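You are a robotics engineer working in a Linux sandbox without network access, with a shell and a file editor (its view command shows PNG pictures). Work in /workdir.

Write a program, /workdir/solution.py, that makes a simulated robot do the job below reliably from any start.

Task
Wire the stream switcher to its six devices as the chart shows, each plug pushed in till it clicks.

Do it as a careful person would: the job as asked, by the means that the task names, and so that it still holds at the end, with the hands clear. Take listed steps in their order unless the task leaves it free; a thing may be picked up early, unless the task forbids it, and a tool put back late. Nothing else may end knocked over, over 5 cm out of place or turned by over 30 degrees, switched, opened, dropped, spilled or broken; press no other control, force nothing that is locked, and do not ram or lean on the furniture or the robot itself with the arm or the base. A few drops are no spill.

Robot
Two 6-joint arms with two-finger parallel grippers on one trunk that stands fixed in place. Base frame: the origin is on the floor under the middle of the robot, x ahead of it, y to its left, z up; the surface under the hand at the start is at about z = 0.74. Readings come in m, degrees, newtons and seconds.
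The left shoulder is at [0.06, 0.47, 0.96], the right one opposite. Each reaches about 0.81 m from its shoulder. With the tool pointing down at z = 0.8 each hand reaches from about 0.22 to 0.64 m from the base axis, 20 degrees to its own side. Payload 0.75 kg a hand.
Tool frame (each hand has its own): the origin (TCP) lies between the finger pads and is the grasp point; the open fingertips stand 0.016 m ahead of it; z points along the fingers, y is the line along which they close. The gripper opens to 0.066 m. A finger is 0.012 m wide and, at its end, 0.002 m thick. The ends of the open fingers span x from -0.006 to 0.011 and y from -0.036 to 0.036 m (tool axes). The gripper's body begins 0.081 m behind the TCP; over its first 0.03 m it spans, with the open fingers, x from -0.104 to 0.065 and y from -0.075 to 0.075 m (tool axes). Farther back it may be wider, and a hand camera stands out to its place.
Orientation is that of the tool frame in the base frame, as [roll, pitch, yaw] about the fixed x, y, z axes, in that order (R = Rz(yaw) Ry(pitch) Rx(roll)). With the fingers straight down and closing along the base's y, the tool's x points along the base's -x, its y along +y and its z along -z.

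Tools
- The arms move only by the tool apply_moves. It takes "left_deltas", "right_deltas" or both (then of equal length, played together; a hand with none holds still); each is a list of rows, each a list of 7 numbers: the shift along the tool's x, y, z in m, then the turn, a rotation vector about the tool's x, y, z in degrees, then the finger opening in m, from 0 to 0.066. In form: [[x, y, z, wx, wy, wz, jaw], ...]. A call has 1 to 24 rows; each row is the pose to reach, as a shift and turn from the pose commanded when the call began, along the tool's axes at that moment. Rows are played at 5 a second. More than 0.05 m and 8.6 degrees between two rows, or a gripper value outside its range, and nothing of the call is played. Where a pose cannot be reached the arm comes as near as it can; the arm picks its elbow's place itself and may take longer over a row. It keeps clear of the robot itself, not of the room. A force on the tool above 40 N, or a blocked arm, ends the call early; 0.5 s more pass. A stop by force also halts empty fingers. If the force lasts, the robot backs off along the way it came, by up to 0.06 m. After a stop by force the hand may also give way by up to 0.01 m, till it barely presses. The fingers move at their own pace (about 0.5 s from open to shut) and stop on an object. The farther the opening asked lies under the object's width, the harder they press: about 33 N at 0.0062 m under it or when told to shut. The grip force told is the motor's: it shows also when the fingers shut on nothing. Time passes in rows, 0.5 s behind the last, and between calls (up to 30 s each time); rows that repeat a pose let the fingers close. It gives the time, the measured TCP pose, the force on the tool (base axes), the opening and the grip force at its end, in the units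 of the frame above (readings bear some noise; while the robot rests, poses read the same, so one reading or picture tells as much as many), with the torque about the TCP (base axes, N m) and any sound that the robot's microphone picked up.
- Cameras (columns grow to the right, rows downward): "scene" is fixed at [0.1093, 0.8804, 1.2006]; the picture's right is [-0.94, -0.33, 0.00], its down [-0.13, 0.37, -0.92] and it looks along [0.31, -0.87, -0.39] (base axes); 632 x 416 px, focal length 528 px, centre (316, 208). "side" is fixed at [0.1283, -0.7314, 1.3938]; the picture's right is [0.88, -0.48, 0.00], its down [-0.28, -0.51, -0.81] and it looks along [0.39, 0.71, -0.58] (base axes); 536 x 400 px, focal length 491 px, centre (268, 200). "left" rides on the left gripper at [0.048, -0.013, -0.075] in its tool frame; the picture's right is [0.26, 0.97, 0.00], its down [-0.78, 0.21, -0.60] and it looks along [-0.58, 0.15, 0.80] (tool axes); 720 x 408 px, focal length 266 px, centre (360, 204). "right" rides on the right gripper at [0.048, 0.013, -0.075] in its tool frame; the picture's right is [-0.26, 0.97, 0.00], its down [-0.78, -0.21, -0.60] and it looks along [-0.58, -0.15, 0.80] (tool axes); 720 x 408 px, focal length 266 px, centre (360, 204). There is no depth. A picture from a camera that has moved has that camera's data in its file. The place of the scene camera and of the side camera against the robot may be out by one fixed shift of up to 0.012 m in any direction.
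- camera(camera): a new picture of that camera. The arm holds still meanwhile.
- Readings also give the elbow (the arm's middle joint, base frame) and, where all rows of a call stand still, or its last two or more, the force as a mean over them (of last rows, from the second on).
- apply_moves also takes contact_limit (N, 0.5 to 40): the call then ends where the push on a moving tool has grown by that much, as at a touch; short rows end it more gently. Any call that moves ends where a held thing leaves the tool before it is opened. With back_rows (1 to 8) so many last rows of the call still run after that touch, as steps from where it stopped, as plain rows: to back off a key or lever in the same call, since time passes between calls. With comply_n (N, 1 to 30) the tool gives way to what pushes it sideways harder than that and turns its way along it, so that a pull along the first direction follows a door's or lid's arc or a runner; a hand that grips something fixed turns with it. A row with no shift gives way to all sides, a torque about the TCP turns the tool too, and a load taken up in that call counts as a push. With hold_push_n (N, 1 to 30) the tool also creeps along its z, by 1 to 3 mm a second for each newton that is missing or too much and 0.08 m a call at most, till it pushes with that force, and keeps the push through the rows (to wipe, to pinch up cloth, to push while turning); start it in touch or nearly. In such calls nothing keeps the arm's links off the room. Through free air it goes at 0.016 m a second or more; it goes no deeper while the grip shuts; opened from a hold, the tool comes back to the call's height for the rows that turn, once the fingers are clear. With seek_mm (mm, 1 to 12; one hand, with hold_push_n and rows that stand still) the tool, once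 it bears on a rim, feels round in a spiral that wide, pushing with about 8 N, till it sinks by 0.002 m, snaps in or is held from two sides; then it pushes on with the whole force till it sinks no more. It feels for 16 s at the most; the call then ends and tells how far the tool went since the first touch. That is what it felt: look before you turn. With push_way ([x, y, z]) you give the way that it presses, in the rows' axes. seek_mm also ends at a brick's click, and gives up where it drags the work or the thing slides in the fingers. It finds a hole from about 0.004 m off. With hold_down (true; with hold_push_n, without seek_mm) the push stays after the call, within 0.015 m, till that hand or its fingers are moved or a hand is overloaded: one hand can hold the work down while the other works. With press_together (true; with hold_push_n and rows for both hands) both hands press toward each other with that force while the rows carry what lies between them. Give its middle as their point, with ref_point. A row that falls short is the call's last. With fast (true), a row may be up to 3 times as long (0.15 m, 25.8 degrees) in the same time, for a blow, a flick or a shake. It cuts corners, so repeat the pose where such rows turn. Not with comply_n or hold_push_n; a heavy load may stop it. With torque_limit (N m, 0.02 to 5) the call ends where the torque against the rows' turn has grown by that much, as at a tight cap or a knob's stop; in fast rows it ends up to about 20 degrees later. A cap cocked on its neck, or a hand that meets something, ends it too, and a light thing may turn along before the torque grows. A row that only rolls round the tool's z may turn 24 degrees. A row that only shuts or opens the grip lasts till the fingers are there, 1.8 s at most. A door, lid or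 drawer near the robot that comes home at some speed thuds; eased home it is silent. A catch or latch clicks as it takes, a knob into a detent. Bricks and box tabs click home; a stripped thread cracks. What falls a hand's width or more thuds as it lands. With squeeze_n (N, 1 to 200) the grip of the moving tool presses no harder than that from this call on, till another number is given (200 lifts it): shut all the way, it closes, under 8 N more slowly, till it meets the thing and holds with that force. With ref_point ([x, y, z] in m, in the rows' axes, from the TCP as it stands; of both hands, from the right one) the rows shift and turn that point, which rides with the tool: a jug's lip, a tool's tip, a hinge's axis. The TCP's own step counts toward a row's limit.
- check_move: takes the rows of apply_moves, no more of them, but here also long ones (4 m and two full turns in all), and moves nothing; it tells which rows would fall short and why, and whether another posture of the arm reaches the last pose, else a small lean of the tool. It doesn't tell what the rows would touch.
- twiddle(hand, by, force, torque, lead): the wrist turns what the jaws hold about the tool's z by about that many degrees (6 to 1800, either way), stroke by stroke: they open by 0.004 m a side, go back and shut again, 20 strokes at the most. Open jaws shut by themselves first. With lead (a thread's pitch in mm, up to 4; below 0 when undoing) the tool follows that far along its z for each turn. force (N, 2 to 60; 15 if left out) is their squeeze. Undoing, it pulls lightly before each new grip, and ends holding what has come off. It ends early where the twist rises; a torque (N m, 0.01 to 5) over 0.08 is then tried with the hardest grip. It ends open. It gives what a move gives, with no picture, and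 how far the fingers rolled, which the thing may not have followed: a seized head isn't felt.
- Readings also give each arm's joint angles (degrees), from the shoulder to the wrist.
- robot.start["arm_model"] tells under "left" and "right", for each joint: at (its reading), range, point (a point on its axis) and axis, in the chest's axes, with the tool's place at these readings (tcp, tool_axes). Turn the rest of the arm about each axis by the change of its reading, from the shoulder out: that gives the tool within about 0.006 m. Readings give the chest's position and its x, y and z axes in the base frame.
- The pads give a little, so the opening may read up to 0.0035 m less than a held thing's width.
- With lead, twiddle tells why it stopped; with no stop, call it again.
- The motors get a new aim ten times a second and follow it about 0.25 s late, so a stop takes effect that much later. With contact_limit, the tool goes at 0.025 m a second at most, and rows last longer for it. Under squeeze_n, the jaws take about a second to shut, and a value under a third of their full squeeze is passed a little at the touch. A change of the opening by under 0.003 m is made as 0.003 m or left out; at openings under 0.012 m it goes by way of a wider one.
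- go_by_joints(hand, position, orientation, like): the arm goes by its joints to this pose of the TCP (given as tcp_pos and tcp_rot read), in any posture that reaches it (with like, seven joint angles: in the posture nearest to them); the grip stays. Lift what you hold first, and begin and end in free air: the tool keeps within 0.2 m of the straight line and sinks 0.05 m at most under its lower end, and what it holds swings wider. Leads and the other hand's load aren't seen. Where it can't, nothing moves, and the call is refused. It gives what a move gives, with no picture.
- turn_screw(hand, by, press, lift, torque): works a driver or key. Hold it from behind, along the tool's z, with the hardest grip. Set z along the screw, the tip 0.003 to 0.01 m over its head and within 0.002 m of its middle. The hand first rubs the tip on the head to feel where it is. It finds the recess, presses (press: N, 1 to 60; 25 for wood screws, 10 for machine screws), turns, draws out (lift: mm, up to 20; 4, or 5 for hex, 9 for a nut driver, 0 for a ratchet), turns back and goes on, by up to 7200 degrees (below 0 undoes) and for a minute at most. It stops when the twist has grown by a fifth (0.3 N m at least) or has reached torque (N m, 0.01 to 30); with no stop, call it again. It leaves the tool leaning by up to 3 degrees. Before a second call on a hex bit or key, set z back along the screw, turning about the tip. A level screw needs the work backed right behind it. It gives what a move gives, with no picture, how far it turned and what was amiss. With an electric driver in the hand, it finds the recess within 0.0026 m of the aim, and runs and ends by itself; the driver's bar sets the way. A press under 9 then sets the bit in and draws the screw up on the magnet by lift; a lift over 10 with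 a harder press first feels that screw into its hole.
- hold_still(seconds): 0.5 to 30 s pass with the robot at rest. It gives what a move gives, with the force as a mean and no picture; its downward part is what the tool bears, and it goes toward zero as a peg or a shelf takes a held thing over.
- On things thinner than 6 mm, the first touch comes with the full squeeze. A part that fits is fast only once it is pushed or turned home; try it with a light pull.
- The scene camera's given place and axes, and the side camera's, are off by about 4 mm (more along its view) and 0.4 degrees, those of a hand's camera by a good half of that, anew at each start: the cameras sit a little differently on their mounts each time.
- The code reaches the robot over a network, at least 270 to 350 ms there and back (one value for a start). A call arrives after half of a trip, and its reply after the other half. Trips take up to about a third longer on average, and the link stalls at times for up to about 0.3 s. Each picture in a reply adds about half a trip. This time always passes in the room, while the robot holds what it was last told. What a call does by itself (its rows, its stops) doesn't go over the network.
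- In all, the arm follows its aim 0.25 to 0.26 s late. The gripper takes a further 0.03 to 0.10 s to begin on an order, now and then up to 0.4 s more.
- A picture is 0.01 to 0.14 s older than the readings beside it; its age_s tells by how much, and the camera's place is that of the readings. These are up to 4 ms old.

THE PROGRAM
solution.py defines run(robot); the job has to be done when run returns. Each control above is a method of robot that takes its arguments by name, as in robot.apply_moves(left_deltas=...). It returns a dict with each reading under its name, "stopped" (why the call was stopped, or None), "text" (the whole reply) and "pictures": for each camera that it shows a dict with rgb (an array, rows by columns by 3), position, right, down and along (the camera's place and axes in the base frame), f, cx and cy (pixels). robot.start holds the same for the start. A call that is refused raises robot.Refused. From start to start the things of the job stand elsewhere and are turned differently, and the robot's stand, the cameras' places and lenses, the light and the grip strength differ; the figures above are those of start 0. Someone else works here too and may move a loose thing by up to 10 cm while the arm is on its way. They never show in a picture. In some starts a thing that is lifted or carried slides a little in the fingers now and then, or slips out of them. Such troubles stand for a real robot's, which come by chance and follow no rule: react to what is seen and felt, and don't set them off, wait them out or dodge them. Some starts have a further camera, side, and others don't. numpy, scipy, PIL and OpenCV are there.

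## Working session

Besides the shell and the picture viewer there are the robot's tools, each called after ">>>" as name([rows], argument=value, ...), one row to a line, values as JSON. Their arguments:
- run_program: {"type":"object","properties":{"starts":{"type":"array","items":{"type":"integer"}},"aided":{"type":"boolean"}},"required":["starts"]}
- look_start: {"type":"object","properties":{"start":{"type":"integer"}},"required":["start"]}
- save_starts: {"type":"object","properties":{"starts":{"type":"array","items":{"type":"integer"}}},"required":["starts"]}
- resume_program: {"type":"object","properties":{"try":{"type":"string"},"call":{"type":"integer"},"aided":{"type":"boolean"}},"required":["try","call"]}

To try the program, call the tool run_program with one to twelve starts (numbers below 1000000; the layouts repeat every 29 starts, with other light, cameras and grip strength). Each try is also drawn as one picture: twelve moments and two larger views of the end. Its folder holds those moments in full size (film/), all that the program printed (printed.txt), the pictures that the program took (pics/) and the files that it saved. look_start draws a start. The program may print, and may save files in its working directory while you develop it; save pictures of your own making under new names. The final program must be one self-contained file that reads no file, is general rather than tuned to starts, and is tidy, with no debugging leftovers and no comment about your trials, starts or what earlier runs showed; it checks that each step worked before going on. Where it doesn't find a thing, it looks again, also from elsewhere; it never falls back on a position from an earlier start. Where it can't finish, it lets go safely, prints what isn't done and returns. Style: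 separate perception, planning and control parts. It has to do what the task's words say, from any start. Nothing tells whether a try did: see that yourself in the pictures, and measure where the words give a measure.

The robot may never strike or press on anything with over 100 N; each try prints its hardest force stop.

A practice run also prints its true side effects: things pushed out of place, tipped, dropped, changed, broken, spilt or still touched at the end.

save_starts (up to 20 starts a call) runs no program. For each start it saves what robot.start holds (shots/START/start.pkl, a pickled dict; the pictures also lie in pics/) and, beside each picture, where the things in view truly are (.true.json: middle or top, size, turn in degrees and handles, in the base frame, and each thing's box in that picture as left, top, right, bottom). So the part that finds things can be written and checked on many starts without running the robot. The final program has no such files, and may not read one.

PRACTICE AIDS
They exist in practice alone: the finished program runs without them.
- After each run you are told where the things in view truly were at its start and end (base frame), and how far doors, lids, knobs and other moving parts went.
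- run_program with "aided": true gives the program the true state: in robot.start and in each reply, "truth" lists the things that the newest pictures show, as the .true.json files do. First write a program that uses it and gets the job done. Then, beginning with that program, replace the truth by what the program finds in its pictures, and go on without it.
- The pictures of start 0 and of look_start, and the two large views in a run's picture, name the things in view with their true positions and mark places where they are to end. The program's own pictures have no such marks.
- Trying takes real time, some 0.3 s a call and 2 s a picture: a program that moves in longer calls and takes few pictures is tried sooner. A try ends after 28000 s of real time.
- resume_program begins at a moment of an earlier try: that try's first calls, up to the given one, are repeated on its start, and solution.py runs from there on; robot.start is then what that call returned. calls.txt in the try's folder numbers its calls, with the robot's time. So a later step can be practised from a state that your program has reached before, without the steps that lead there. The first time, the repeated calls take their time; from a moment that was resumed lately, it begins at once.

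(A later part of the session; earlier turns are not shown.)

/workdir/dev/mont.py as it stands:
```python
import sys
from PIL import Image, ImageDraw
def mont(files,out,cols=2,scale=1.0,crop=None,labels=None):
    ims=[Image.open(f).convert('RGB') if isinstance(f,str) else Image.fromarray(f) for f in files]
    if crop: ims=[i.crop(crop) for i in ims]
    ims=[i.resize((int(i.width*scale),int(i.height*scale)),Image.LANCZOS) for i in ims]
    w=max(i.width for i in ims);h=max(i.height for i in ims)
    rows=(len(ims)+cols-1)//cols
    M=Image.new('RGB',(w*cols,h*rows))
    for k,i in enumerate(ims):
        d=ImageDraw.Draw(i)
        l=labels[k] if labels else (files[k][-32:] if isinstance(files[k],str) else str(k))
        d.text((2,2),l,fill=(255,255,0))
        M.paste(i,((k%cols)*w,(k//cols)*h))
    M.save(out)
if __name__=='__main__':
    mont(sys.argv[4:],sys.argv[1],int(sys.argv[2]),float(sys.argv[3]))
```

```bash
cd /workdir; cat src/p9*.py; cat dev/hooks.py
```

```text
# ---------------------------------------------------------------- the job

class Scout:
    """Moves the hands' cameras about to find the boxes and the plugs, with one arm out at a time."""

    # Views of the row of boxes: how far beside the switcher, height over the table, lean and heading (degrees).
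    ROW_VIEWS = ((0.08, 0.16, 20, 0), (0.20, 0.16, 20, 0), (0.33, 0.16, 12, 0), (0.21, 0.12, 30, -15),
                 (0.10, 0.11, 38, 10))
    MORE_ROW_VIEWS = ((0.44, 0.15, 8, 0), (0.26, 0.13, 20, 0), (0.38, 0.13, 10, -10), (0.02, 0.13, 35, 0))

    def __init__(self, rig, table):
        self.rig, self.survey, self.table = rig, rig.survey, table
        self.busy = None

    def park(self, hand):
        self.rig.arms[hand].anchor(tool_at(0.30, SIDE[hand] * 0.33, TABLE + 0.24))

    def arm(self, hand):
        """One arm to work with; the other gets out of its way."""
        if self.busy not in (None, hand):
            self.park(self.busy)
        self.busy = hand
        return self.rig.arms[hand]

    def over(self, x, y, hand=None, height=0.17):
        """An arm brought to where its camera looks down on a place."""
        arm = self.arm(hand or (self.busy if abs(y) < 0.03 else "left" if y > 0 else "right"))
        arm.anchor(view_over(self.survey, arm.hand, x, y, height))
        return arm

    def view_table(self, x, y, hand=None, height=0.17):
        self.table.update(self.over(x, y, hand, height).look())

    def view_row(self, hand, views):
        """Look for the boxes; returns how many of the views bore out the arm's fix."""
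        arm, survey, side, agreed = self.arm(hand), self.survey, SIDE[hand], 0
        for aside, height, lean, heading in views:
            x, y, _ = survey.part("switcher") if survey.known else (0.52, 0.02, 0)
            pose = view_pose(survey, hand, min(0.46, x - 0.07), y + side * aside, height, lean * DEG, side * heading * DEG)
            with suppress(Stopped):
                arm.move(pose, jaw=0.0)
            arm.rest()
            sight = arm.look()
            fits = max(sight.fits.values(), default=0) > 0.85
            if fits or hand not in survey.locked and survey.lock(sight):
                survey.discover(sight, [box for box in BOXES if box not in survey.known])
            agreed += fits
        with suppress(Stopped):
            arm.move(raised(arm.pose, 0.04), jaw=OPEN)
        return agreed

    def take_bearings(self, hand):
        """Fix an arm on the row of boxes; a fix that the other views do not bear out is taken back."""
        survey = self.survey
        before = survey.estimate, survey.known, survey.locked
        for views in (self.ROW_VIEWS, self.ROW_VIEWS[::-1] + self.MORE_ROW_VIEWS, self.MORE_ROW_VIEWS[::-1] * 2):
            survey.estimate, survey.known, survey.locked = deepcopy(before)
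            if self.view_row(hand, views) >= 2:
                return True
        return False

    def look_round(self):
        """Find the boxes and the plugs; tells whether both arms have their bearings."""
        survey = self.survey
        for hand, arm in self.rig.arms.items():
            self.park(hand)
            survey.fit_fingers(arm.look())
        for hand in HANDS:
            if not self.take_bearings(hand):
                return False
            x, y, _ = survey.part("switcher")
            for aside in np.arange(0.06, SIDE[hand] * y + 0.46, 0.15):
                self.view_table(x - 0.09, SIDE[hand] * aside, hand)
        for hand, shift in product(reversed(HANDS), (0, 0.03)):
            if len(survey.known) < len(BOXES):
                self.view_row(hand, np.add(self.MORE_ROW_VIEWS, (shift, shift / 2, 0, 0)))
        return True

    def search(self, colour, near, attempt):
        """Look for a lead's missing plugs, beginning near a place; tells whether all are found."""
        x, y, _ = self.survey.part("switcher")
        views = [(x - distance, y + aside + 0.04 * (attempt % 3))
                 for distance, aside in product((0.07, 0.18), np.arange(-0.48, 0.45, 0.12))]
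        for view in sorted(views, key=lambda view: length(view - near)):
            self.view_table(*view, None, (0.17, 0.13)[attempt % 2])
            if len(self.table.loose[colour]) == self.table.wanted(colour):
                return True
        return False

    def view_socket(self, box, colour):
        """The plug in a socket, or None; and whether the socket is seen to be open."""
        survey = self.survey
        arm = self.over(*survey.socket(box, colour)[:2, 3])
        for lean, aside, height in ((20, 0, 0.115), (12, 0.025, 0.115), (28, -0.025, 0.115), (5, 0, 0.15)):
            x, y = survey.socket(box, colour)[:2, 3]
            arm.move(view_over(survey, arm.hand, x - 0.02, y + aside, height, lean * DEG))
            sight = arm.look()
            seat = seat_of(survey, sight, box, colour) if sight.fits.get(box, 0) > 0.6 else (None, False)
            if not any(seat) and (refind_by_plug(survey, sight, box, colour) or survey.refind(sight, box, 0.88)):
                seat = seat_of(survey, sight, box, colour)
            if any(seat):
                break
        return seat


class Job:
    """Plugs in one lead after another, then looks at every socket."""

    # After so many setbacks a lead waits for the others; after three times as many it is given up.
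    PATIENCE = 5

    def __init__(self, robot):
        self.rig = Rig(robot)
        self.survey, self.table = self.rig.survey, Table(self.rig.survey)
        self.scout = Scout(self.rig, self.table)
        # Sockets whose plug has clicked; may have been pulled since; is to be looked at now; is to be looked at last.
        self.home, self.tugged, self.doubtful, self.unchecked = set(), set(), set(), set()
        self.setbacks, self.presses, self.cleared = Counter(), Counter(), Counter()
        self.history = {colour: [] for colour in CHART}
        self.last_seen = {colour: np.array([0.42, 0.0]) for colour in CHART}

    def arm_for(self, step):
        """The arm for a step, which leaves nothing on the table or in the sockets sure."""
        self.table.fresh, self.unchecked = [], set(self.survey.filled)
        if step.grip.hand != self.scout.busy:
            self.scout.over(*middle_of(step.plug)[:2], step.grip.hand)
        return self.scout.arm(step.grip.hand)

    def perform(self, step):
        arm, colour, outcome = self.arm_for(step), step.plug.colour, "missed"
        try:
            if step.grip in CORD_GRIPS:
                outcome = "dragged"
                drag(arm, step)
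                return
            grasp(arm, step)
            lift(arm, step.pull)
            self.table.forget(step.plug)
            outcome = "failed"
            if step.spot:
                lay_down(arm, step.spot)
                self.table.loose[colour].append(step.spot)
                outcome = "laid"
            else:
                plugging = Plugging(arm, step.box)
                plugging.run()
                self.note_plugged((step.box, colour), plugging.clicked)
                outcome = "plugged"
        except Setback as setback:
            self.recover(arm, step, isinstance(setback, Caught))
        finally:
            self.history[colour].append((step.grip, outcome))
            self.setbacks[colour] += {"plugged": 0, "laid": 0.25, "dragged": 0.5}.get(outcome, 1)
            let_go(arm)

    def note_plugged(self, socket, clicked):
        self.survey.filled.add(socket)
        self.unchecked.add(socket)
        (self.home if clicked else self.doubtful).add(socket)

    def recover(self, arm, step, snagged):
        """Lay down a plug that is still held: on a free spot near by or, if it is caught, where it is."""
        if arm.held is None:
            return
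        plug = shifted(arm.held, arm.pose)
        spot, (x, y, _) = flattened(plug), middle_of(plug)
        self.table.forget(step.plug)
        if not holds(arm, plug.colour):
            if step.box and length(tip_of(plug)[:3, 3] - self.survey.socket(step.box, plug.colour)[:3, 3]) < 0.035:
                self.note_plugged((step.box, plug.colour), False)
                self.last_seen[plug.colour] = np.array([x, y])
                return
        else:
            with suppress(Setback):
                if not snagged:
                    spots = free_spots(self.table, plug, y - 0.048, y + 0.05, (0.04, 0.06, 0.08))
                    _, spot = min(spots, key=lambda entry: entry[0] + min(pick_cost(self.survey, entry[1], step.grip), 20))
                    carry(arm, spot.pose)
                elif tip_of(plug)[0, 3] > self.survey.fronts(y) - 0.015:
                    spot = shifted(spot, frame((self.survey.fronts(y) - 0.025 - tip_of(plug)[0, 3], 0, 0)))
                lower(arm, spot)
        self.table.loose[plug.colour].append(spot)

    def check(self, socket):
        """Look at a plug that should be home; push it on if it is not, and note it if it is out."""
        box, colour = socket
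        plug, is_open = self.scout.view_socket(box, colour)
        trusted = socket in self.home - self.tugged
        self.tugged.discard(socket)
        if plug is None:
            if is_open or not trusted:
                self.survey.filled.discard(socket)
                self.home.discard(socket)
                self.last_seen[colour] = self.survey.socket(box, colour)[:2, 3] - [0.04, 0]
                self.setbacks[colour] += 1
            return
        gap = -place(inverse(self.survey.socket(box, colour)), plug.pose[:3, 3])[0]
        if gap > (1.8 + 0.2 * self.presses[socket]) * MM:
            self.home.discard(socket)
        elif self.presses[socket]:
            self.home.add(socket)
        if socket not in self.home and self.presses[socket] < 4:
            self.presses[socket] += 1
            self.doubtful.add(socket)
            self.press_home(plug, box, 14 if trusted else 24)

    def press_home(self, plug, box, force):
        pushes = plugging_costs(self.survey, box, plug.colour)
        if not pushes:
            return
        step = Step(plug, min(pushes, key=pushes.get), 5 * MM, 0, box, None)
        arm = self.arm_for(step)
        try:
            grasp(arm, step)
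            plugging = Plugging(arm, box)
            plugging.finish(force)
            if plugging.clicked:
                self.home.add((box, plug.colour))
        finally:
            let_go(arm)

    def work_on(self, colour, later):
        """One step for a lead: find its plugs, clear the way of its cord, or bring a plug on."""
        table = self.table
        if len(table.loose[colour]) < table.wanted(colour):
            if not self.scout.search(colour, self.last_seen[colour], int(self.setbacks[colour])):
                self.setbacks[colour] += 2
        paths = [cord_path(self.survey, lead) for lead in (colour, *later)]
        others = [plug for plug in table.plugs()
                  if plug.colour in later and self.cleared[colour, plug.colour] < 3 and is_endangered(paths[0], plug, 0.02)]
        stale = [plug for plug in table.loose[colour] + others if not table.is_fresh(plug)]
        if stale:
            plug = min(stale, key=lambda plug: abs(middle_of(plug)[1] - self.rig.arms[self.scout.busy].pose[1, 3]))
            self.last_seen[plug.colour] = middle_of(plug)[:2]
            self.scout.view_table(*middle_of(plug)[:2])
            if not table.is_fresh(plug):
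                table.forget(plug)
            return
        for plug in others:
            if is_endangered(paths[0], plug):
                self.cleared[colour, plug.colour] += 1
                step = Handling(table, plug).aside(paths[:1 + later.index(plug.colour)])
                if step:
                    return self.perform(step)
        for plug, box in moves_of(table, colour):
            step = Handling(table, plug, self.history[colour]).to_socket(box)
            if step:
                return self.perform(step)
        self.setbacks[colour] += 2
        table.fresh = []

    def advance(self):
        """Do the next thing that is due; tells whether there was any."""
        if self.rig.heard.pop("pop", 0):
            self.doubtful |= self.survey.filled
            self.tugged |= self.survey.filled
        rounds = {colour: self.setbacks[colour] // self.PATIENCE for colour, lead in CHART.items()
                  if self.table.wanted(colour) and lead.device in self.survey.known}
        colours = [colour for colour in rounds if rounds[colour] == min(*rounds.values(), 2)]
        due = self.doubtful or not colours and self.unchecked
        with suppress(Setback):
            if due:
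                here = self.rig.arms[self.scout.busy].pose[1, 3]
                socket = min(due, key=lambda socket: abs(self.survey.socket(*socket)[1, 3] - here))
                self.doubtful.discard(socket)
                self.unchecked.discard(socket)
                self.check(socket)
            elif colours:
                first, *later = lead_order(self.table, colours)
                self.work_on(first, later)
            else:
                return False
        return True

    def run(self):
        try:
            if self.scout.look_round():
                for _ in range(500):
                    if not self.advance():
                        break
        finally:
            for hand, arm in self.rig.arms.items():
                let_go(arm)
                with suppress(Setback):
                    self.scout.park(hand)
            for box, colour in SOCKETS:
                if (box, colour) not in self.home:
                    print(f"Not done: the {colour} lead is not clicked into the {box}.")


def run(robot):
    Job(robot).run()

# ---- dev hooks
import pickle as _pk, traceback as _tb, time as _time
_LOG = []; _N = [0]; _P = [-1]
np.set_printoptions(precision=4, suppress=True, linewidth=200)
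_DBG = open('dbg.txt', 'w')
def dbg(*a): print(*a, file=_DBG, flush=True)
def _f(T): return f"{(T[:3,3]*1e3).round(1)}{np.degrees(Rotation.from_matrix(T[:3,:3]).as_euler('xyz')).round(1)}"
def _p(p): return f"{p.colour[0]}({p.pose[0,3]*1e3:.0f},{p.pose[1,3]*1e3:.0f},{np.degrees(heading_of(p.pose)):.0f})"
def _o(o): return f"{(o[:3]*1e3).round(1)}{np.degrees(o[3:]).round(1)}"
def _wrap(owner, name, before=None, after=None):
    old = owner[name] if isinstance(owner, dict) else getattr(owner, name)
    def new(*a, **k):
        if before: before(*a, **k)
        r = old(*a, **k)
        if after: after(r, *a, **k)
        return r
    owner.__setitem__(name, new) if isinstance(owner, dict) else setattr(owner, name, new)
def _sb(self, m): Exception.__init__(self, m); dbg('!!', f'#{_N[0]}', str(m)[:90])
Setback.__init__ = _sb
def _step(job, r): dbg(f"== #{_N[0]} {r.box or ('spot' if r.grip.back else 'drag')} {_p(r.plug)} z{middle_of(r.plug)[2]*1e3:.0f} s{r.plug.share:.2f} {r.grip.hand[0]} lean{np.degrees(r.grip.lean):.0f} back{r.grip.back*1e3:.0f} gap{r.gap*1e3:.0f} pull{r.pull*1e3:.0f} {_p(r.spot) if r.spot else ''}")
_wrap(Job, 'arm_for', _step)
_wrap(Job, 'work_on', lambda j, c, later: dbg('  map', ' '.join(_p(p) + ('*' if j.table.is_fresh(p) else '') for p in j.table.plugs()), '|', c, ''.join(x[0] for x in later)))
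_wrap(Scout, 'search', None, lambda r, s, c, *a: dbg('!!', f'#{_N[0]}', 'search', c, r))
_wrap(Scout, 'look_round', None, lambda r, s: dbg('boxes', {b: (s.survey.part(b) * [1e3, 1e3, 57.3]).round().tolist() for b in s.survey.known}))
_wrap(Plugging, 'line_up', None, lambda r, s, w: dbg(f"   lined h{w[2]*1e3:.1f} {_o(s.offset)}"))
_wrap(Plugging, 'thrust', None, lambda r, s, o, f, *a: dbg(f"    push ff{f} {_o(s.offset)} u{(s.unseen*1e3).round(1)}"))
_wrap(Plugging, 'rock', None, lambda r, s, o, f: dbg(f"    push ff{f} {_o(s.offset)} u{(s.unseen*1e3).round(1)} rock"))
_wrap(Plugging, 'rub', None, lambda r, s, o: dbg(f"    rub {_o(s.offset)} u{(s.unseen*1e3).round(1)}"))
_wrap(Plugging, 'enter', None, lambda r, s, o: dbg(f"   entered {r} {_o(s.offset)} u{(s.unseen*1e3).round(1)}"))
_wrap(Plugging, 'run', None, lambda r, s: s.clicked or dbg('!!', f'#{_N[0]}', 'left in', _o(s.offset)))
_wrap(Handling, 'to_socket', None, lambda r, s, b: r or dbg('!!', f'#{_N[0]}', 'no route', _p(s.plug), len(s.picks)))
_wrap(Handling, 'aside', None, lambda r, s, b: r or dbg('!!', f'#{_N[0]}', 'no aside', _p(s.plug)))
_wrap(globals(), 'lies_over', None, lambda r, *a: r and dbg('!!', f'#{_N[0]}', 'lies over'))
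def _last(): return [e for e in _LOG if e['kind'] == 'look'][-1]
def _seat(r, S, s, b, c):
    if r[0]: _last()['plugs'].append((c, inverse(S.camera(s)) @ r[0].pose))
    dbg('?? ', f'#{_N[0]}', b[:3], c[0], f"{_o(untwist(inverse(S.socket(b, c)) @ r[0].pose))} s{r[0].share:.2f} seen{r[0].seen:.2f}" if r[0] else 'none', 'OPEN' if r[1] else '')
_wrap(globals(), 'seat_of', None, _seat)
def _sp(p, arm, old): _last()['plugs'].append((p.colour, inverse(_last()['cam']) @ p.pose)); dbg(f"    sight {_f(p.pose)} s{p.share:.2f} seen{p.seen:.2f} b{p.blur:.2f} from {_f(old.pose)}")
_wrap(globals(), 'sight_plug', None, _sp)
def _gr(p, s, m, t, old): _last()['plugs'].append((p.colour, inverse(m) @ p.pose)); _last()['grasp'] = tuple(old); dbg(f"    grasped {_f(p.pose)} s{p.share:.2f} b{p.blur:.2f} sd{np.sqrt(p.doubt[4,4])/DEG:.1f} from {_f(inverse(t) @ old.pose)}")
_wrap(globals(), 'fit_grasped', None, _gr)
_call = Rig.call; _H = ['left']
def _lcall(self, control, **a):
    _N[0] += 1
    try: r = _call(self, control, **a)
    except self.robot.Refused as e: dbg('!! refused', control, str(e)[:200]); raise
    if control == 'camera':
        _P[0] += 1
        return r
    extra = [l for l in r['text'].split('\n') if not l.startswith(('left_', 'right_', 'chest', 'time', 'left joints allow', 'right joints allow', 'stops so far', 'stopped in'))]
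    _LOG.append(dict(kind='call', n=_N[0], control=control, args=a, reply={k: v for k, v in r.items() if k not in ('pictures',)},
                     aim={h: x.aim for h, x in self.arms.items()}, pose={h: x.pose for h, x in self.arms.items()}))
    h = a.get('hand') or ('left' if 'left_deltas' in a else 'right' if 'right_deltas' in a else _H[0]); _H[0] = h
    dbg(f"  #{_N[0]} t{r['time']:.0f} {h[0]}{control[0]} {(self.arms[h].pose[:3, 3]*1e3).round(1)} F{r[h+'_contact_force']} w{r[h+'_gripper_width']*1e3:.1f} {'STOP ' + r['stopped'][15:130] if r['stopped'] else ''} {str(extra)[:200] if extra else ''}")
    return r
Rig.call = _lcall
_wrap(Arm, 'still_picture', lambda s: _S.__setitem__(0, _P[0]), lambda r, s: _P[0] - _S[0] > 1 and dbg('~~ retaken', _P[0] - _S[0] - 1)); _S = [0]
_look = Arm.look
def _llook(self, *a):
    before = Estimate(*[x.copy() for x in self.rig.survey.estimate]); was = self.grasped
    s = _look(self, *a); S = self.rig.survey; s.n = _N[0]
    _LOG.append(dict(kind='look', pic=_P[0], n=_N[0], hand=s.hand, joints=s.joints, jaw=s.jaw, cam=S.camera(s), mount=S.mount(s.hand), tool=S.tool_in(s), fits=s.fits,
                     boxes={b: S.box(b) for b in S.known}, before=tuple(before), known=list(S.known), filled=set(S.filled), plugs=[], args=a))
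    if self.held: _LOG[-1]['plugs'].append((self.held.colour, inverse(S.mount(s.hand)) @ self.held.pose)); _LOG[-1]['held'] = tuple(self.held); _LOG[-1]['was'] = tuple(was)
    dbg(f"  look {s.n}", {k[:3]: round(float(v), 2) for k, v in s.fits.items()}, (S.part(a[0]) * [1e3, 1e3, 57.3]).round(1) if a else '',
        f"held {_f(self.held.pose)} s{self.held.share:.2f} b{self.held.blur:.2f}{' slid' if self.grasped.pose is not was.pose else ''}{' eng' if was.engaged else ''}" if self.held else '')
    return s
Arm.look = _llook
def _upd(r, self, s):
    e = _last(); e['scan'] = True
    e['plugs'] += [(p.colour, inverse(e['cam']) @ p.pose) for p in self.plugs() if self.is_fresh(p)]
_wrap(Table, 'update', None, _upd)
_run = run
def run(robot):
    t = _time.time()
    try: _run(robot)
    except Exception: dbg(_tb.format_exc()); print("EXC", _tb.format_exc()[-300:])
    finally: _pk.dump(_LOG, open('log.pkl', 'wb')); dbg('real', round(_time.time() - t), 'cpu', round(_time.process_time()), 'calls', _N[0])
```

```bash
cd /workdir; cat src/p8*.py
```

```text
# ---------------------------------------------------------------- control: handling a plug

def sight_plug(arm, plug):
    """A closer look at a plug that lies before the fingers."""
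    sight = arm.look()
    camera = arm.survey.camera(sight)
    seen = fit_resting(sight, camera, plug)
    if seen.share < 0.5 or seen.seen < 0.3 or plug.pose[:3, 0] @ seen.pose[:3, 0] < np.cos(28 * DEG):
        raise Setback("the plug is not where it was seen")
    if not plug.engaged and merit(fit_plug(sight, camera, reversed_plug(seen), LYING_FLAT)) > merit(seen) + 0.06:
        raise Setback("the plug lies the other way round")
    if not plug.engaged and seen.share > 0.85 and middle_of(seen)[2] > SOCKET_HEIGHT - 2.5 * MM:
        raise Setback("the plug sticks in a socket")
    return seen


def holds(arm, colour):
    return -3.5 * MM < arm.opening - body_width(colour) < 1.5 * MM


def check_grip(arm, colour):
    if not holds(arm, colour):
        raise Setback("the fingers do not hold the plug by its sides")


def close_in(arm, pose, hold, gap):
    """Bring the fingers round what lies at a pose, and shut them."""
    across = np.clip(gap - MM, MM, 2 * MM)
    arm.settle(hover_pose(pose @ hold, 0.016), pose, [4 * MM, across, 5 * MM])
    if arm.settle(pose @ hold, pose, [2.5 * MM, across, 1.2 * MM]) > 3:
        raise Setback("something is in the fingers' way")
    arm.grip(0.0)


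def grasp(arm, step):
    """Take hold of a plug's body, looking twice on the way, and find how it sits in the fingers."""
    plug, width, hold = step.plug, body_width(step.plug.colour), grip_pose(step.plug.colour, step.grip)
    taken_at = partial(taking_pose, arm.survey, step.grip)
    arm.move(raised(hover_pose(taken_at(plug) @ hold, 0.045), 0.015), jaw=width + 2 * max(step.gap, 7 * MM))
    plug = sight_plug(arm, plug)
    arm.move(hover_pose(taken_at(plug) @ hold, 0.02), pace=0.015, jaw=width + 2 * step.gap)
    plug = sight_plug(arm, plug)
    close_in(arm, taken_at(plug), hold, step.gap)
    check_grip(arm, plug.colour)
    sight = arm.look()
    held = fit_grasped(sight, arm.survey.mount(arm.hand), arm.survey.tool_in(sight), plug)
    if held.share < 0.4:
        raise Setback("the plug cannot be made out in the fingers")
    arm.held = arm.grasped = held


def drag(arm, step):
    """Pinch a cord and draw it over the table."""
    hold = raised(grip_pose(step.plug.colour, step.grip), -MM)
    arm.move(raised(hover_pose(step.plug.pose @ hold, 0.03), 0.025), jaw=CORD_WIDTH * MM + 2 * step.gap)
    arm.look()
    close_in(arm, step.plug.pose, hold, step.gap)
    if not 0.5 * MM < arm.opening < 9 * MM:
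        raise Setback("the fingers do not hold the cord")
    arm.move(*[raised(end.pose @ hold, 5 * MM) for end in (step.plug, step.spot)], pace=0.012)


def lift(arm, pull):
    """Draw the held plug back from under the cords, raise it a little and see that none has come along."""
    low, back = raised(arm.pose, 3 * MM), -flattened(shifted(arm.held, arm.pose)).pose[:3, 0]
    for distance in (pull, 0.025, 0.025):
        drawn = within_reach(arm.survey, arm.hand, low, frame(distance * back) @ low, -2 * DEG)
        arm.move(low, drawn, raised(drawn, 0.022), pace=0.012)
        check_grip(arm, arm.held.colour)
        if not lies_over(arm.look(), arm.survey.mount(arm.hand), arm.held):
            return
        low = drawn
    raise Caught("another lead is caught between the fingers")


def carry(arm, goal):
    """Bring the held plug over a pose, at carrying height and well in front of the boxes."""
    start, held = arm.pose @ arm.held.pose, arm.held
    front = arm.survey.fronts(np.linspace(start[1, 3], goal[1, 3], 20)).min() - tip_length(held.colour) - 0.025
    up, over = (level((min(pose[0, 3], front), pose[1, 3], CARRY_HEIGHT), heading_of(pose)) for pose in (start, goal))
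    arm.move(*[pose @ inverse(held.pose) for pose in (up, over)], pace=0.02)
    check_grip(arm, held.colour)


def lower(arm, spot):
    goal = spot.pose @ inverse(arm.held.pose)
    arm.move(raised(goal, 0.012), pace=0.015)
    arm.settle(raised(goal, MM), spot.pose, [5 * MM, 5 * MM, 1.5 * MM], 2)


def lay_down(arm, spot):
    carry(arm, spot.pose)
    arm.look()
    lower(arm, spot)


def let_go(arm):
    """Open the fingers a little, draw them back along their length and rise clear of everything."""
    arm.held = None
    for _ in range(3):
        with suppress(Stopped):
            if arm.jaw == 0 or arm.opening < arm.jaw - 3 * MM:
                arm.grip(min(OPEN, max(arm.opening, 0.012) + 0.012))
            if arm.pose[2, 3] < TABLE + 0.13:
                arm.play(between(arm.aim, hover_pose(arm.aim, 0.04), 0.012))
                arm.jaw = OPEN
                back = np.clip(arm.pose[0, 3] - arm.survey.part("switcher")[0] + 0.1, 0, 0.04)
                arm.play(between(arm.aim, frame((-back, 0, TABLE + 0.15 - arm.pose[2, 3])) @ arm.aim, 0.03))
            return


class Plugging:
    """Guides the held plug into a socket and pushes it home. Offsets are those of its tip in the socket's frame."""

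    SIDEWAYS = np.array([0, 1, 1, 0.6, 0.6, 0.6])
    ALONG = np.eye(6)[0]
    # Sideways places and heights that are tried in turn; the tip's height is the less sure.
    TRIES = MM * np.array([(0, 0), (0, 0.5), (0, -1), (0, 1.5), (0.8, 0), (-0.8, 0), (0, -2), (0, 2.5)])
    RUB_FORCE, RUB_RADIUS, ROCK_ANGLE = 4, 2 * MM, 3 * DEG

    def __init__(self, arm, box):
        self.arm, self.box, self.colour = arm, box, arm.held.colour
        self.bias = np.zeros(6)
        self.unseen, self.deepest = np.zeros(2), 0
        self.clicks = arm.rig.heard["click"]

    @property
    def socket(self):
        return self.arm.survey.socket(self.box, self.colour)

    @property
    def offset(self):
        return untwist(inverse(self.socket) @ self.arm.pose @ tip_of(self.arm.held))

    @property
    def depth(self):
        """How far the tip is surely inside; the box may have gone along with its unseen travel."""
        return self.offset[0] - self.unseen[0]

    @property
    def clicked(self):
        return self.arm.rig.heard["click"] > self.clicks

    def tool_for(self, offset):
        return self.socket @ twist(offset) @ inverse(tip_of(self.arm.held))

    def aim(self, offset, force=0.0, way=(1, 0, 0)):
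        axes = self.socket[:3, :3]
        return self.arm.pressing(self.tool_for(offset + self.bias), axes @ way, force * axes[:, 0],
                                 self.arm.held.pose[:3, 3])

    def watch(self, drawn=0.0):
        """Look at the plug and at the box, which may have been pushed on or drawn back; tells whether both were seen."""
        arm = self.arm
        if self.offset[0] > 2 * MM:
            arm.rest()  # a click during a picture would go unheard
        check_grip(arm, self.colour)
        arm.grasped = arm.grasped._replace(engaged=self.offset[0] > -MM)
        ahead, aside = self.unseen
        alongs = np.r_[np.linspace(0, ahead, 1 + int(ahead / (3 * MM) + 0.7)), -np.arange(3 * MM, drawn, 3 * MM)]
        moves = [np.r_[self.socket[:2, :2] @ move, 0]
                 for move in product(alongs, (0, aside) if abs(aside) > 2 * MM else (0,))]
        seen = arm.look(self.box, moves).fits[self.box] > 0
        if seen:
            self.unseen, self.deepest = np.zeros(2), max(self.deepest, self.offset[0])
        return seen and arm.held.share > 0.3

    def stand_off(self):
        """Hold the plug back, up and aside, where the camera sees the socket well."""
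        arm = self.arm
        for aside in (12, -12):
            arm.move(self.tool_for(MM * np.array([-25, SIDE[arm.hand] * aside, 18, 0, 0, 0])), pace=0.02)
            if self.watch():
                break
        else:
            raise Setback("the plug or its socket cannot be made out")
        home = self.tool_for(tip_length(self.colour) * self.ALONG)
        if (reach_margin(arm.survey, arm.hand, home) < -2 * DEG
                or not is_clear(arm.survey, frame((-2 * MM, 0, 5 * MM)) @ home)):
            raise Setback("the plug cannot be pushed home with this grip")

    def line_up(self, wanted):
        """Come straight at the socket and stop just before it, till the tip is where it is wanted."""
        arm = self.arm
        for done, gain in enumerate((0.8, 0.6, 0.5, 0.4, 0.4, 0.4, 0.4)):
            back = self.aim(wanted - 12 * MM * self.ALONG, way=(-1, 0, 0))
            near = self.aim(wanted - 3.5 * MM * self.ALONG)
            arm.play(between(arm.aim, back, 0.008) + between(back, near, 0.004) + [near])
            self.bias -= gain * (self.offset - wanted) * self.SIDEWAYS
            if done == 0:
                self.watch()
            miss = self.offset - wanted
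            if length(miss[1:3]) < (0.9 + 0.2 * done) * MM and length(miss[3:]) < (1.2 + 0.2 * done) * DEG:
                return
        if length(miss[1:3]) > 3.5 * MM:
            raise Setback("something holds the plug off its socket")

    def press(self, aims):
        """Play some aims that push the plug; returns how far it went."""
        arm = self.arm
        before, reading = self.offset, length(arm.force)
        try:
            arm.play(aims + aims[-1:] * 2)
        finally:
            gone = (self.offset - before)[:2]
            self.unseen += max(gone[0], 0), gone[1]
        if reading > 25 and length(arm.force) < 0.3 * reading and not self.clicked:
            arm.relax()
            raise Stopped("the robot has let off the push")
        check_grip(arm, self.colour)
        return gone[0]

    def thrust(self, offset, force, pace=0.006):
        return self.press(between(self.arm.aim, self.aim(offset, force), pace))

    def rub(self, offset):
        """Rub the tip round on the plate with a light push, so that it can drop into the socket."""
        aims = []
        for share in np.linspace(0, 1, 21):
            radius, angle = self.RUB_RADIUS * np.sin(np.pi * share) ** 0.7, 5 * np.pi * share
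            outward, onward = (np.array([0, np.cos(turn), np.sin(turn)]) for turn in (angle, angle + np.pi / 2))
            aims.append(self.aim(offset + radius * np.r_[outward, 0, 0, 0], self.RUB_FORCE, onward + [0.2, 0, 0]))
        return self.press(aims + [self.aim(offset, self.RUB_FORCE)])

    def rock(self, offset, force):
        """Rock the plug round its tip under a push, which frees it where it has wedged."""
        shares = np.linspace(0, 1, 17)
        tilts = np.c_[np.cos(4 * np.pi * shares), np.sin(4 * np.pi * shares)] * np.sin(np.pi * shares)[:, None]
        return self.press([self.aim(offset + np.r_[0, 0, 0, 0, self.ROCK_ANGLE * tilt], force) for tilt in tilts])

    def enter(self, wanted):
        """Bring the tip to the socket with a gentle push; tells whether it went in."""
        force, ahead, rubs, steer = 0, 2 * MM, 2, np.zeros(2)
        for step in range(22):
            offset = np.r_[ahead, wanted[1:3] + steer, 0, 0, 0]
            if force == self.RUB_FORCE and rubs and self.depth < 1.5 * MM:
                gone, rubs = self.rub(offset), rubs - 1
            else:
                gone = self.thrust(offset, force, 0.006 if step else 0.0015)
                force += 2 * (gone < 0.8 * MM)
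            if not self.clicked and self.unseen[0] > (1 if force < 9 else 0.3) * MM:
                self.watch()
            if self.clicked or self.depth > 3 * MM:
                return True
            ahead = self.offset[0] + (2 if gone > MM and force < 5 else 1) * MM
            astray = (self.offset - wanted)[1:3]
            if self.depth < 1.5 * MM:
                steer = np.clip(steer - astray * max(0, 1 - 1.2 * MM / length(astray)), -3 * MM, 3 * MM)
                if length(astray) > 2.5 * MM and force > self.RUB_FORCE:
                    break
            if force > (18 if self.depth > 1.2 * MM else 11):
                break
        self.ease()
        return self.unseen[0] > 1.5 * MM and self.watch() and self.depth > 3 * MM

    def drive(self, most):
        """Push a plug whose tip is inside ever harder, till it clicks or will not go on; long tips wedge sooner."""
        force, strained, gone = 0, 0, 2 * MM
        wanted, wedging = np.clip(self.offset[1:3], -1.8 * MM, 1.8 * MM), 10 if tip_length(self.colour) > 0.02 else 18
        for _ in range(60):
            if self.clicked or strained > 4 or force > most:
                break
            offset = np.r_[self.offset[0] + (2 if gone > MM and force < 5 else 1) * MM, wanted, 0, 0, 0]
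            gone = (self.rock if gone < 0.8 * MM and force >= wedging else self.thrust)(offset, force)
            if not self.clicked and self.unseen[0] > 6 * MM:
                self.watch()
            if gone < 0.8 * MM and length(self.arm.force) > 33:
                strained += 1
            elif gone < 0.8 * MM:
                force += 2

    def push_home(self, most):
        """Drive the plug in, and begin afresh after a stop for as long as that brings it on."""
        for _ in range(3):
            before = self.offset[0]
            with suppress(Stopped):
                self.drive(most)
            self.ease()
            if self.clicked or not self.watch() or self.offset[0] < before + 2 * MM:
                return

    def ease(self):
        """Take the push off without drawing the plug back; a plug that has clicked tells where its box is."""
        arm, survey, before = self.arm, self.arm.survey, self.offset
        if length(arm.force) > 8:
            axis = self.socket[:3, 0]
            with suppress(Stopped):
                arm.play(between(arm.aim, arm.pressing(arm.pose, axis * 0.01, axis), 0.02))
        self.unseen[0] += max(self.offset[0] - before[0], 0)
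        if self.clicked:
            shift = self.offset[:2] - [tip_length(self.colour), 0]
            moved = self.socket[:2, :2] @ (shift * (abs(shift) > 2.5 * MM))
            survey.estimate = survey.loosened(self.box, (2 * MM, 1.5 * MM, 2 * DEG), survey.part(self.box) + [*moved, 0])

    def learn_from_touch(self):
        """A tip that meets the plate early or late is farther from the camera or nearer to it than it seems."""
        arm, late = self.arm, self.depth - np.clip(self.depth, -0.5 * MM, 1.8 * MM)
        if -4 * MM < late < MM and self.unseen[0] < MM:
            view = middle_of(arm.held) - arm.survey.mount(arm.hand)[:3, 3]
            arm.held = arm.grasped = shifted(arm.grasped, frame(-late * view / length(view)))

    def withdraw(self):
        """Draw the tip back from the socket; tells whether it came out rather than taking the box along."""
        before = self.offset
        back = self.aim(before * [0, 1, 1, 0, 0, 0] - 12 * MM * self.ALONG, way=(-1, 0, 0))
        self.arm.play(between(self.arm.aim, back, 0.005))
        self.watch((before - self.offset + 2 * MM)[0] * (before[0] > 2.5 * MM))
        return self.offset[0] < 0

    def run(self):
        """Returns once the plug is in its socket, clicked or not; a deep one is not pulled, lest the box come along."""
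        carry(self.arm, self.socket @ frame((-tip_length(self.colour) - 0.025, 0, 0)))
        self.arm.look()
        clearly_seen = None
        for across in self.TRIES:
            if clearly_seen is None or self.unseen.any() or length(self.socket[:2, 3] - clearly_seen) > 2.5 * MM:
                self.stand_off()
                clearly_seen = self.socket[:2, 3]
            wanted = np.r_[0, across, 0, 0, 0]
            self.line_up(wanted)
            with suppress(Stopped):
                if self.enter(wanted):
                    self.push_home(36)
                else:
                    self.learn_from_touch()
            self.ease()
            if self.clicked or max(self.deepest, self.offset[0]) > 0.55 * tip_length(self.colour) or not self.withdraw():
                return
        raise Setback("the plug does not go in")

    def finish(self, most):
        """Push on a plug that is in its socket already."""
        self.watch()
        self.push_home(most)
```

```bash
cd /workdir; cat src/p7*.py src/p2*.py; cat dev/lib.py
```

```text
# ---------------------------------------------------------------- control: one arm

OPEN = 0.066


class Setback(Exception):
    """A step did not work out; the job goes on from a new look."""


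class Caught(Setback):
    """The hand or what it holds cannot move on freely."""


class Stopped(Caught):
    """The robot ended a move early."""


class Arm:
    """Moves one hand to true poses, making up for its readings' errors and its joints' friction."""

    # A joint sags by so much per metre of lever, and sticks till its aim leads it by so much more.
    SAG = np.array([0, 2.15, 2.15, 3, 3.3, 0]) * DEG
    FRICTION = np.array([0.26, 0.69, 0.5, 0.28, 0.18, 0.42]) * DEG
    STIFFNESS = np.array([72, 140, 220, 70, 45, 10])

    def __init__(self, rig, hand):
        self.rig, self.hand, self.survey = rig, hand, rig.survey
        self.chain = rig.survey.chains[hand]
        self.aim, self.jaw = self.read_pose, self.opening
        self.held = self.grasped = None

    @property
    def joints(self):
        return self.chain.blend(np.radians(self.rig.reply[self.hand + "_joint angles"]), self.read_pose)

    @property
    def read_pose(self):
        return read_pose(self.rig.reply, self.hand)

    @property
    def opening(self):
        return self.rig.reply[self.hand + "_gripper_width"]

    @property
    def force(self):
        return np.array(self.rig.reply[self.hand + "_contact_force"])

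    @property
    def pose(self):
        return self.survey.tool(self.hand, self.joints, self.read_pose)

    def joints_for(self, goal, near=None):
        return self.survey.joints_for(self.hand, goal, self.joints if near is None else near)[0]

    def sag(self, joints):
        return self.SAG * self.chain.jacobian(joints)[1][2]

    def relax(self):
        """Note that a stop has made the motors hold the arm where it is."""
        self.aim = self.chain.forward(self.joints + self.sag(self.joints))

    def play(self, aims):
        """Send poses to the motors, 24 at a time."""
        for first in range(0, len(aims), 24):
            steps = [untwist(inverse(self.aim) @ aim) for aim in aims[first:first + 24]]
            rows = [[*step[:3], *np.degrees(step[3:]), self.jaw] for step in steps]
            reply = self.rig.call("apply_moves", **{self.hand + "_deltas": np.array(rows).tolist()})
            self.aim = aims[first:first + 24][-1]
            short = untwist(inverse(self.aim) @ self.read_pose)
            if reply["stopped"] or "out of reach" in reply["text"] and length(short[:3]) + 0.1 * length(short[3:]) > 0.03:
                self.relax()
                raise Stopped(reply["stopped"] or "out of reach")

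    def aim_for(self, target, lead):
        aim = np.clip(target + self.sag(target) + lead, self.chain.low + 0.2 * DEG, self.chain.high - 0.2 * DEG)
        return self.chain.forward(aim)

    def led(self, target, way, lead):
        """The aim that brings the joints to a target when they come to it by a given way."""
        lead = np.where(way > 0.04 * DEG, np.maximum(lead, self.FRICTION), lead)
        lead = np.where(way < -0.04 * DEG, np.minimum(lead, -self.FRICTION), lead)
        return self.aim_for(target, lead)

    def pressing(self, goal, way, force=np.zeros(3), point=np.zeros(3)):
        """The aim at which the tool, come to a goal along a way, presses with a force at a point of its own."""
        target = self.joints_for(goal)
        turns = target - self.joints_for(frame(-0.01 * way) @ goal, target)
        jacobian = self.chain.jacobian(target)[1]
        torques = jacobian.T @ np.r_[force, np.cross(goal[:3, :3] @ point, force)]
        return self.aim_for(target, self.FRICTION * np.tanh(turns / (0.15 * DEG)) + torques / self.STIFFNESS)

    def move(self, *goals, pace=0.03, jaw=None):
        """Go along straight lines through true poses."""
        self.jaw = self.jaw if jaw is None else jaw
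        aims = [self.aim]
        for start, goal in zip([self.pose, *goals], goals):
            joints = self.joints_for(goal, self.chain.posture(goal))
            way = joints - self.joints_for(toward(goal, start, 0.01), joints)
            aims += between(aims[-1], self.led(joints, way, np.zeros(6)), pace)
        self.play(aims[1:])

    def settle(self, goal, along, tolerances, rounds=5):
        """Nudge the hand till its pinch is at its place for a goal, within tolerances along a frame's axes."""
        for done in range(rounds + 1):
            miss = (place(self.pose, PINCH) - place(goal, PINCH)) @ along[:3, :3]
            if abs(miss / tolerances).max() < 1 + 0.2 * done or done == rounds:
                return abs(miss / tolerances).max()
            joints, target = self.joints, self.joints_for(goal)
            lead = self.chain.solve(self.aim, joints)[0] - joints - self.sag(target)
            lead = np.clip(lead, -2.5 * self.FRICTION, 2.5 * self.FRICTION)
            self.play(between(self.aim, self.led(target, target - joints, lead), 0.012))

    def grip(self, jaw):
        self.jaw = jaw
        self.play([self.aim])

    def anchor(self, goal):
        """Go to a true pose in free air by an absolute order, after which the aim is known for sure."""
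        target = self.joints_for(goal, self.chain.posture(goal))
        aim, like = self.chain.forward(target), np.zeros(7)
        like[self.chain.moving] = np.degrees(target)
        angles = Rotation.from_matrix(aim[:3, :3]).as_euler("xyz", degrees=True)
        try:
            reply = self.rig.call("go_by_joints", hand=self.hand, position=aim[:3, 3].tolist(),
                                  orientation=angles.tolist(), like=like.tolist())
        except self.rig.robot.Refused:
            self.move(goal)
            return
        self.aim = aim
        if reply["stopped"]:
            self.relax()

    def rest(self):
        """Wait, and listen, till the arm has stopped swinging or creeping."""
        for _ in range(4):
            before = self.read_pose
            self.rig.call("hold_still", seconds=0.5)
            if length((self.read_pose - before)[:3, 3]) < 0.3 * MM:
                return

    def still_picture(self):
        for _ in range(3):
            picture = self.rig.call("camera", camera=self.hand)["pictures"][self.hand]
            sight = Sight(self.hand, picture, self.joints, self.opening)
            if length((sight.read_pose - self.read_pose @ self.survey.mounts[self.hand])[:3, 3]) < 1.8 * MM:
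                break
            self.rest()
        return sight

    def look(self, box=None, moves=((0, 0, 0),)):
        """Take a picture and learn from it about all boxes, or about one that may have made one of some moves."""
        sight, survey = self.still_picture(), self.survey
        survey.begin(sight)
        fingers = sight.hidden
        if self.held:
            self.held, slid = fit_held(sight, survey.mount(self.hand), self.grasped)
            self.grasped = self.held if slid else self.grasped
            pose = inverse(survey.mount(self.hand)) @ self.held.pose
            sight.hidden = fingers | sight.cover(plug_pieces(self.held.colour), pose, 4)
        sight.hidden = sight.hidden | sight.other_leads(None) | survey.filled_mask(sight)
        if box:
            travel = np.abs(moves).max()
            share = survey.follow(sight, box, moves, (0.8 * MM + travel / 6, 0.5 * MM + travel / 6, 0.4 * DEG + 5 * travel))
            sight.fits = {box: share if share > 0.85 else survey.refind(sight, box, max(0.88, share + 0.1)) or share}
        else:
            sight.fits = survey.update(sight) if self.hand in survey.locked else {}
        sight.hidden = fingers
        return sight


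class Rig:
    """The robot, its newest readings, what it has heard and what is known of the room."""

    def __init__(self, robot):
        self.robot, self.reply = robot, robot.start
        start = robot.start
        mounts = {hand: inverse(read_pose(start, hand)) @ Sight(hand, start["pictures"][hand], None, 0).read_pose
                  for hand in HANDS}
        self.survey = Survey({hand: Chain(start, hand) for hand in HANDS}, mounts)
        self.arms = {hand: Arm(self, hand) for hand in HANDS}
        self.heard = Counter()

    def call(self, control, **arguments):
        reply = getattr(self.robot, control)(**arguments)
        if "left_tcp_pos" in reply:
            self.reply = reply
        sounds = str(reply.get("heard"))
        self.heard.update(click="snap" in sounds or "click" in sounds, pop="pop" in sounds)
        return reply


def read_pose(reply, hand):
    turn = Rotation.from_euler("xyz", reply[hand + "_tcp_rot"], degrees=True)
    return frame(reply[hand + "_tcp_pos"], turn.as_rotvec())


# ---------------------------------------------------------------- what the things look like
# A box's frame lies in the middle of its socket plate, a plug's frame in the front face of its
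# body; x is the way that a plug goes in, z is up. Sizes here are in millimetres.

TABLE = 0.74
SOCKET_HEIGHT = TABLE + 23 * MM
PLATE_HEIGHT = 32.6
ROUTER_FRONT = 33.3
PORT_PITCH = 42

Lead = namedtuple("Lead", "device port socket body tip")
CHART = {
    "yellow": Lead("router", 0, (13.0, 8.9), (34, 16, 13), (13, 11.7, 8)),
    "red": Lead("camera", 1, (15.1, 5.65), (34, 20, 12), (9, 14, 4.5)),
    "purple": Lead("mic", 2, (7.13,), (34, 14, 14), (30, 6.3)),
    "white": Lead("monitor", 3, (15.1, 5.65), (34, 20, 12), (9, 14, 4.5)),
    "blue": Lead("speaker", 4, (4.17,), (34, 12, 12), (14, 3.5)),
    "green": Lead("power", 5, (6.24,), (34, 13, 13), (9.5, 5.5)),
}
BODY, BOOT, CORD, CORD_WIDTH = 34, 10, 405, 6
HUES = {"yellow": (46, 0.72), "red": (2, 0.68), "purple": (268, 0.52), "blue": (222, 0.63), "green": (126, 0.51)}
PLATE_WIDTH = {"switcher": 252, "router": 84, "camera": 77.6, "mic": 67.3,
               "monitor": 104.2, "speaker": 72.3, "power": 63.9}
BOXES = tuple(PLATE_WIDTH)
SOCKETS = [(box, colour) for colour, lead in CHART.items() for box in ("switcher", lead.device)]

# One finger as convex pieces in the tool frame, with y counted outward from its pad.
FINGER = [MM * np.array(piece) for piece in (
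    [(8.4, 0.1, 16), (8.1, 1.8, 16.5), (-1.5, 0, 15.6), (-2.5, 2, 17),
     (17.6, 3.5, -40.5), (19.4, 25.4, -39), (-22.8, 5.8, -44), (-28.5, 22, -42)],
    [(27, 5, -45), (28, 23, -46), (28, 27, -51), (25, 28, -56), (19, 28, -59), (0, 6, -50), (0, 28, -50)],
    [(19, 28, -58), (19, 6, -58), (19, 28, -70), (19, 6, -70), (-22, 6, -44), (-22, 28, -70), (-22, 8, -70)])]


def finger_pieces(jaw):
    return [(piece + [0, jaw / 2, 0]) * [1, side, 1] for piece in FINGER for side in (1, -1)]


def section(size, x=0.0, y=0.0):
    """Rim of a rectangle (width, height) or a circle (diameter,) that stands across the x axis."""
    if len(size) == 1:
        angles = np.arange(24) * np.pi / 12
        rim = np.c_[np.cos(angles), np.sin(angles)] * size[0] / 2
    else:
        across = np.linspace(-0.5, 0.5, 2 + int(size[0] / 20))
        rim = np.array(list(product(across, (-0.5, 0.5)))) * size
    return MM * np.c_[np.full(len(rim), x), rim + [y, 0]]


def rounded_block(size, radius):
    """Points on a block with round edges that reaches back from x = 0."""
    ways = np.array([way for way in product((0, 1), repeat=3) if any(way)], float)
    corner = np.array(size) / 2 - radius + radius * ways / length(ways)[:, None]
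    return MM * (np.vstack([corner * signs for signs in product((1, -1), repeat=3)]) - [size[0] / 2, 0, 0])


def socket_offsets(box):
    """Sideways place (mm) of each lead's socket on a box."""
    if box == "switcher":
        return {colour: (2.5 - lead.port) * PORT_PITCH for colour, lead in CHART.items()}
    return {colour: 0.0 for colour, lead in CHART.items() if lead.device == box}


def socket_area(colour):
    size = np.array(CHART[colour].socket) * MM
    return size.prod() if len(size) == 2 else np.pi / 4 * size[0] ** 2


def plug_pieces(colour):
    """Body, boot and tip of a plug."""
    lead = CHART[colour]
    return (rounded_block(lead.body, 2),
            np.vstack([section((8.7,), -BODY), section((6.2,), -BODY - BOOT)]),
            np.vstack([section(lead.tip[1:]), section(lead.tip[1:], lead.tip[0] - 1),
                       section(np.subtract(lead.tip[1:], 1.2), lead.tip[0])]))


def tip_length(colour):
    return CHART[colour].tip[0] * MM


def body_width(colour):
    return CHART[colour].body[1] * MM
import glob, pickle, sys, time, json
sys.path.insert(0,'/workdir/dev')
_src=''.join(open(f).read() for f in sorted(glob.glob('/workdir/src/p*.py')))
open('/tmp/_lib.py','w').write(_src)
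exec(compile(_src,'/tmp/_lib.py','exec'))
from util import start, runpics, gain
from mont import mont
np.set_printoptions(precision=4,suppress=True,linewidth=200)
def new_survey(st):
    chains={h:Chain(st,h) for h in HANDS}
    mounts={h:inverse(read_pose(st,h))@Sight(h,st['pictures'][h],None,0).read_pose for h in HANDS}
    return Survey(chains,mounts)
def old_sights(run):
    return [Sight(p['hand'],p,np.radians(p['q'])[[0,1,3,4,5,6]],p['jaw']) for p in runpics(run) if p['hand'] in HANDS]
def canvas(s,k=2,g=1.3):
    return cv2.resize(gain(s.rgb,g),None,fx=k,fy=k,interpolation=cv2.INTER_CUBIC)
def dots(im,px,c,k=2):
    for p in px:
        if abs(p).max()<3000: cv2.circle(im,tuple(int(v) for v in np.round((p*k-0.5)*16)),10,c,-1,cv2.LINE_AA,4)
def draw_boxes(im,S,s,k=2):
    w=inverse(S.camera(s))
    for b in S.known:
        for o,sg in box_outlines(s,b,w@S.box(b)): dots(im,o[1],(0,255,0),k)
def surveyed(run):
    """survey on an old run; returns survey and sights with .cam"""
    st=start(int(run.split('start')[1])); S=new_survey(st); P=old_sights(run)
    if len(P)>40:
        order=[21,45,4,5,3,2,1,0]+list(range(6,12))+[28,29,27,26,25,24]+list(range(30,36))
    else: order=range(len(P))
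    for h in HANDS:
        s=Sight(h,st['pictures'][h],np.radians(st[h+'_joint angles'])[[0,1,3,4,5,6]],st[h+'_gripper_width'])
        if len(P)<=40: S.begin(s); print('fingers',S.fit_fingers(s))
    out=[]
    for rep in range(2):
      for i in order:
        s=P[i]; S.begin(s)
        if i in(21,45) and len(P)>40:
            if not rep: S.fit_fingers(s)
            S.begin(s); sh={}
        elif s.hand not in S.locked:
            if not S.lock(s): continue
            sh={}
        else: sh=S.update(s)
        if S.known: S.discover(s,[b for b in BOXES if b not in S.known])
        s.cam=S.camera(s); s.tool=S.tool_in(s); s.sh=sh; s.mount=S.mount(s.hand)
        if rep: out.append(s)
    return S,out
def load_sv(run):
    L=pickle.load(open(f'/tmp/sv_{run}.pkl','rb')); out=[]
    for d in L[:-1]:
        s=Sight(d['hand'],dict(rgb=d['rgb'],f=266.,cx=360.,cy=204.,right=[1,0,0],down=[0,1,0],along=[0,0,1],position=[0,0,0]),None,d['jaw']); s.cam=d['cam']; s.hidden=d['hidden']; s.sh=d['sh']; out.append(s)
    return out,L[-1]
def draw_plug(im,s,colour,pose,k=2,c=(0,255,255)):
    for pc in plug_pieces(colour): dots(im,s.outline(pc,pose,3)[1],c,k)
from util import loadpic
def log(run):
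    L=pickle.load(open(f'/workdir/runs/{run}/log.pkl','rb'))
    F=sorted((f for f in glob.glob(f'/workdir/runs/{run}/pics/*.png') if not f.split('/')[-1].startswith('000_') and f.endswith(('left.png','right.png'))),key=lambda f:int(f.split('/')[-1].split('_')[0]))
    for k,e in enumerate(e for e in L if e['kind']=='look'): e['file']=F[e.get('pic',k)]; assert e['hand'] in e['file']
    return L
def sight_of(run,e):
    s=Sight(e['hand'],loadpic(e['file']),e['joints'],e['jaw'])
    s.cam=e['cam']; s.mount=e['mount']; s.tool=e['tool']; s.sh=e['fits']; s.n=e['n']; s.boxes=e['boxes']
    s.hidden=s.cover(finger_pieces(s.jaw),inverse(s.mount),3); return s
def sights(run,dz=0):
    P=[sight_of(run,e) for e in log(run) if e["kind"]=="look"]
    for s in P: s.cam=raised(s.cam,dz)
    return P
def state_at(run,n):
    """survey as it was before the first look after call n"""
    L=[e for e in log(run) if e['kind']=='look']; S=new_survey(start(int(run.split('start')[1])%29))
    e=next(e for e in L if e['n']>=n); S.estimate=Estimate(*[x.copy() for x in e['before']]); S.known=list(e['known']); S.locked=set(HANDS)
    return S,e
import re
def table_at(run,n,L=None):
    """table from the scans between the step before call n and call n"""
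    L=L or [e for e in log(run) if e['kind']=='look']; T=open(f'/workdir/runs/{run}/dbg.txt').read()
    last=max([0]+[int(m) for m in re.findall(r'== #(\d+)',T) if int(m)<n])
    es=[e for e in L if last<e['n']<=n and e.get('scan')]
    S=new_survey(start(int(run.split('start')[1])%29)); e=next((x for x in L if x['n']>es[-1]['n']),es[-1])
    S.estimate=Estimate(*[x.copy() for x in e['before']]); S.known=list(e['known']); S.locked=set(HANDS); S.filled=set(es[-1]['filled'])
    S.camera=lambda s,state=None: s.cam; tb=Table(S); tb.sights=[]
    for e in es: s=sight_of(run,e); tb.update(s); tb.sights.append(s)
    return tb
def table_image(tb,y0,y1,x0=.22,x1=.58,res=.001):
    from plan import topdown
    out=None
    for s in tb.sights:
        im,to=topdown(s,y0,y1,x0,x1,res,TABLE+.008)
        xs=np.arange(x1,x0,-res); ys=np.arange(y1,y0,-res); P=np.dstack([*np.meshgrid(xs,ys,indexing='ij'),np.full((len(xs),len(ys)),TABLE+.008)])
        pts=place(inverse(s.cam),P); ok=s.shows(s.project(pts),s.hidden)&(pts[...,2]>.03)&(length(pts)<.42)
        out=im*ok[...,None] if out is None else np.where(ok[...,None],im,out)
    return np.ascontiguousarray(out.astype(np.uint8)),to
def draw_cord(im,to,tb,cord):
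    for k in cord:
        q=to(k.place.pose[None,:3,3])[0]; cv2.circle(im,(int(q[0]),int(q[1])),2,(0,255,255) if is_visible(tb,k) else (255,0,255),-1)
```

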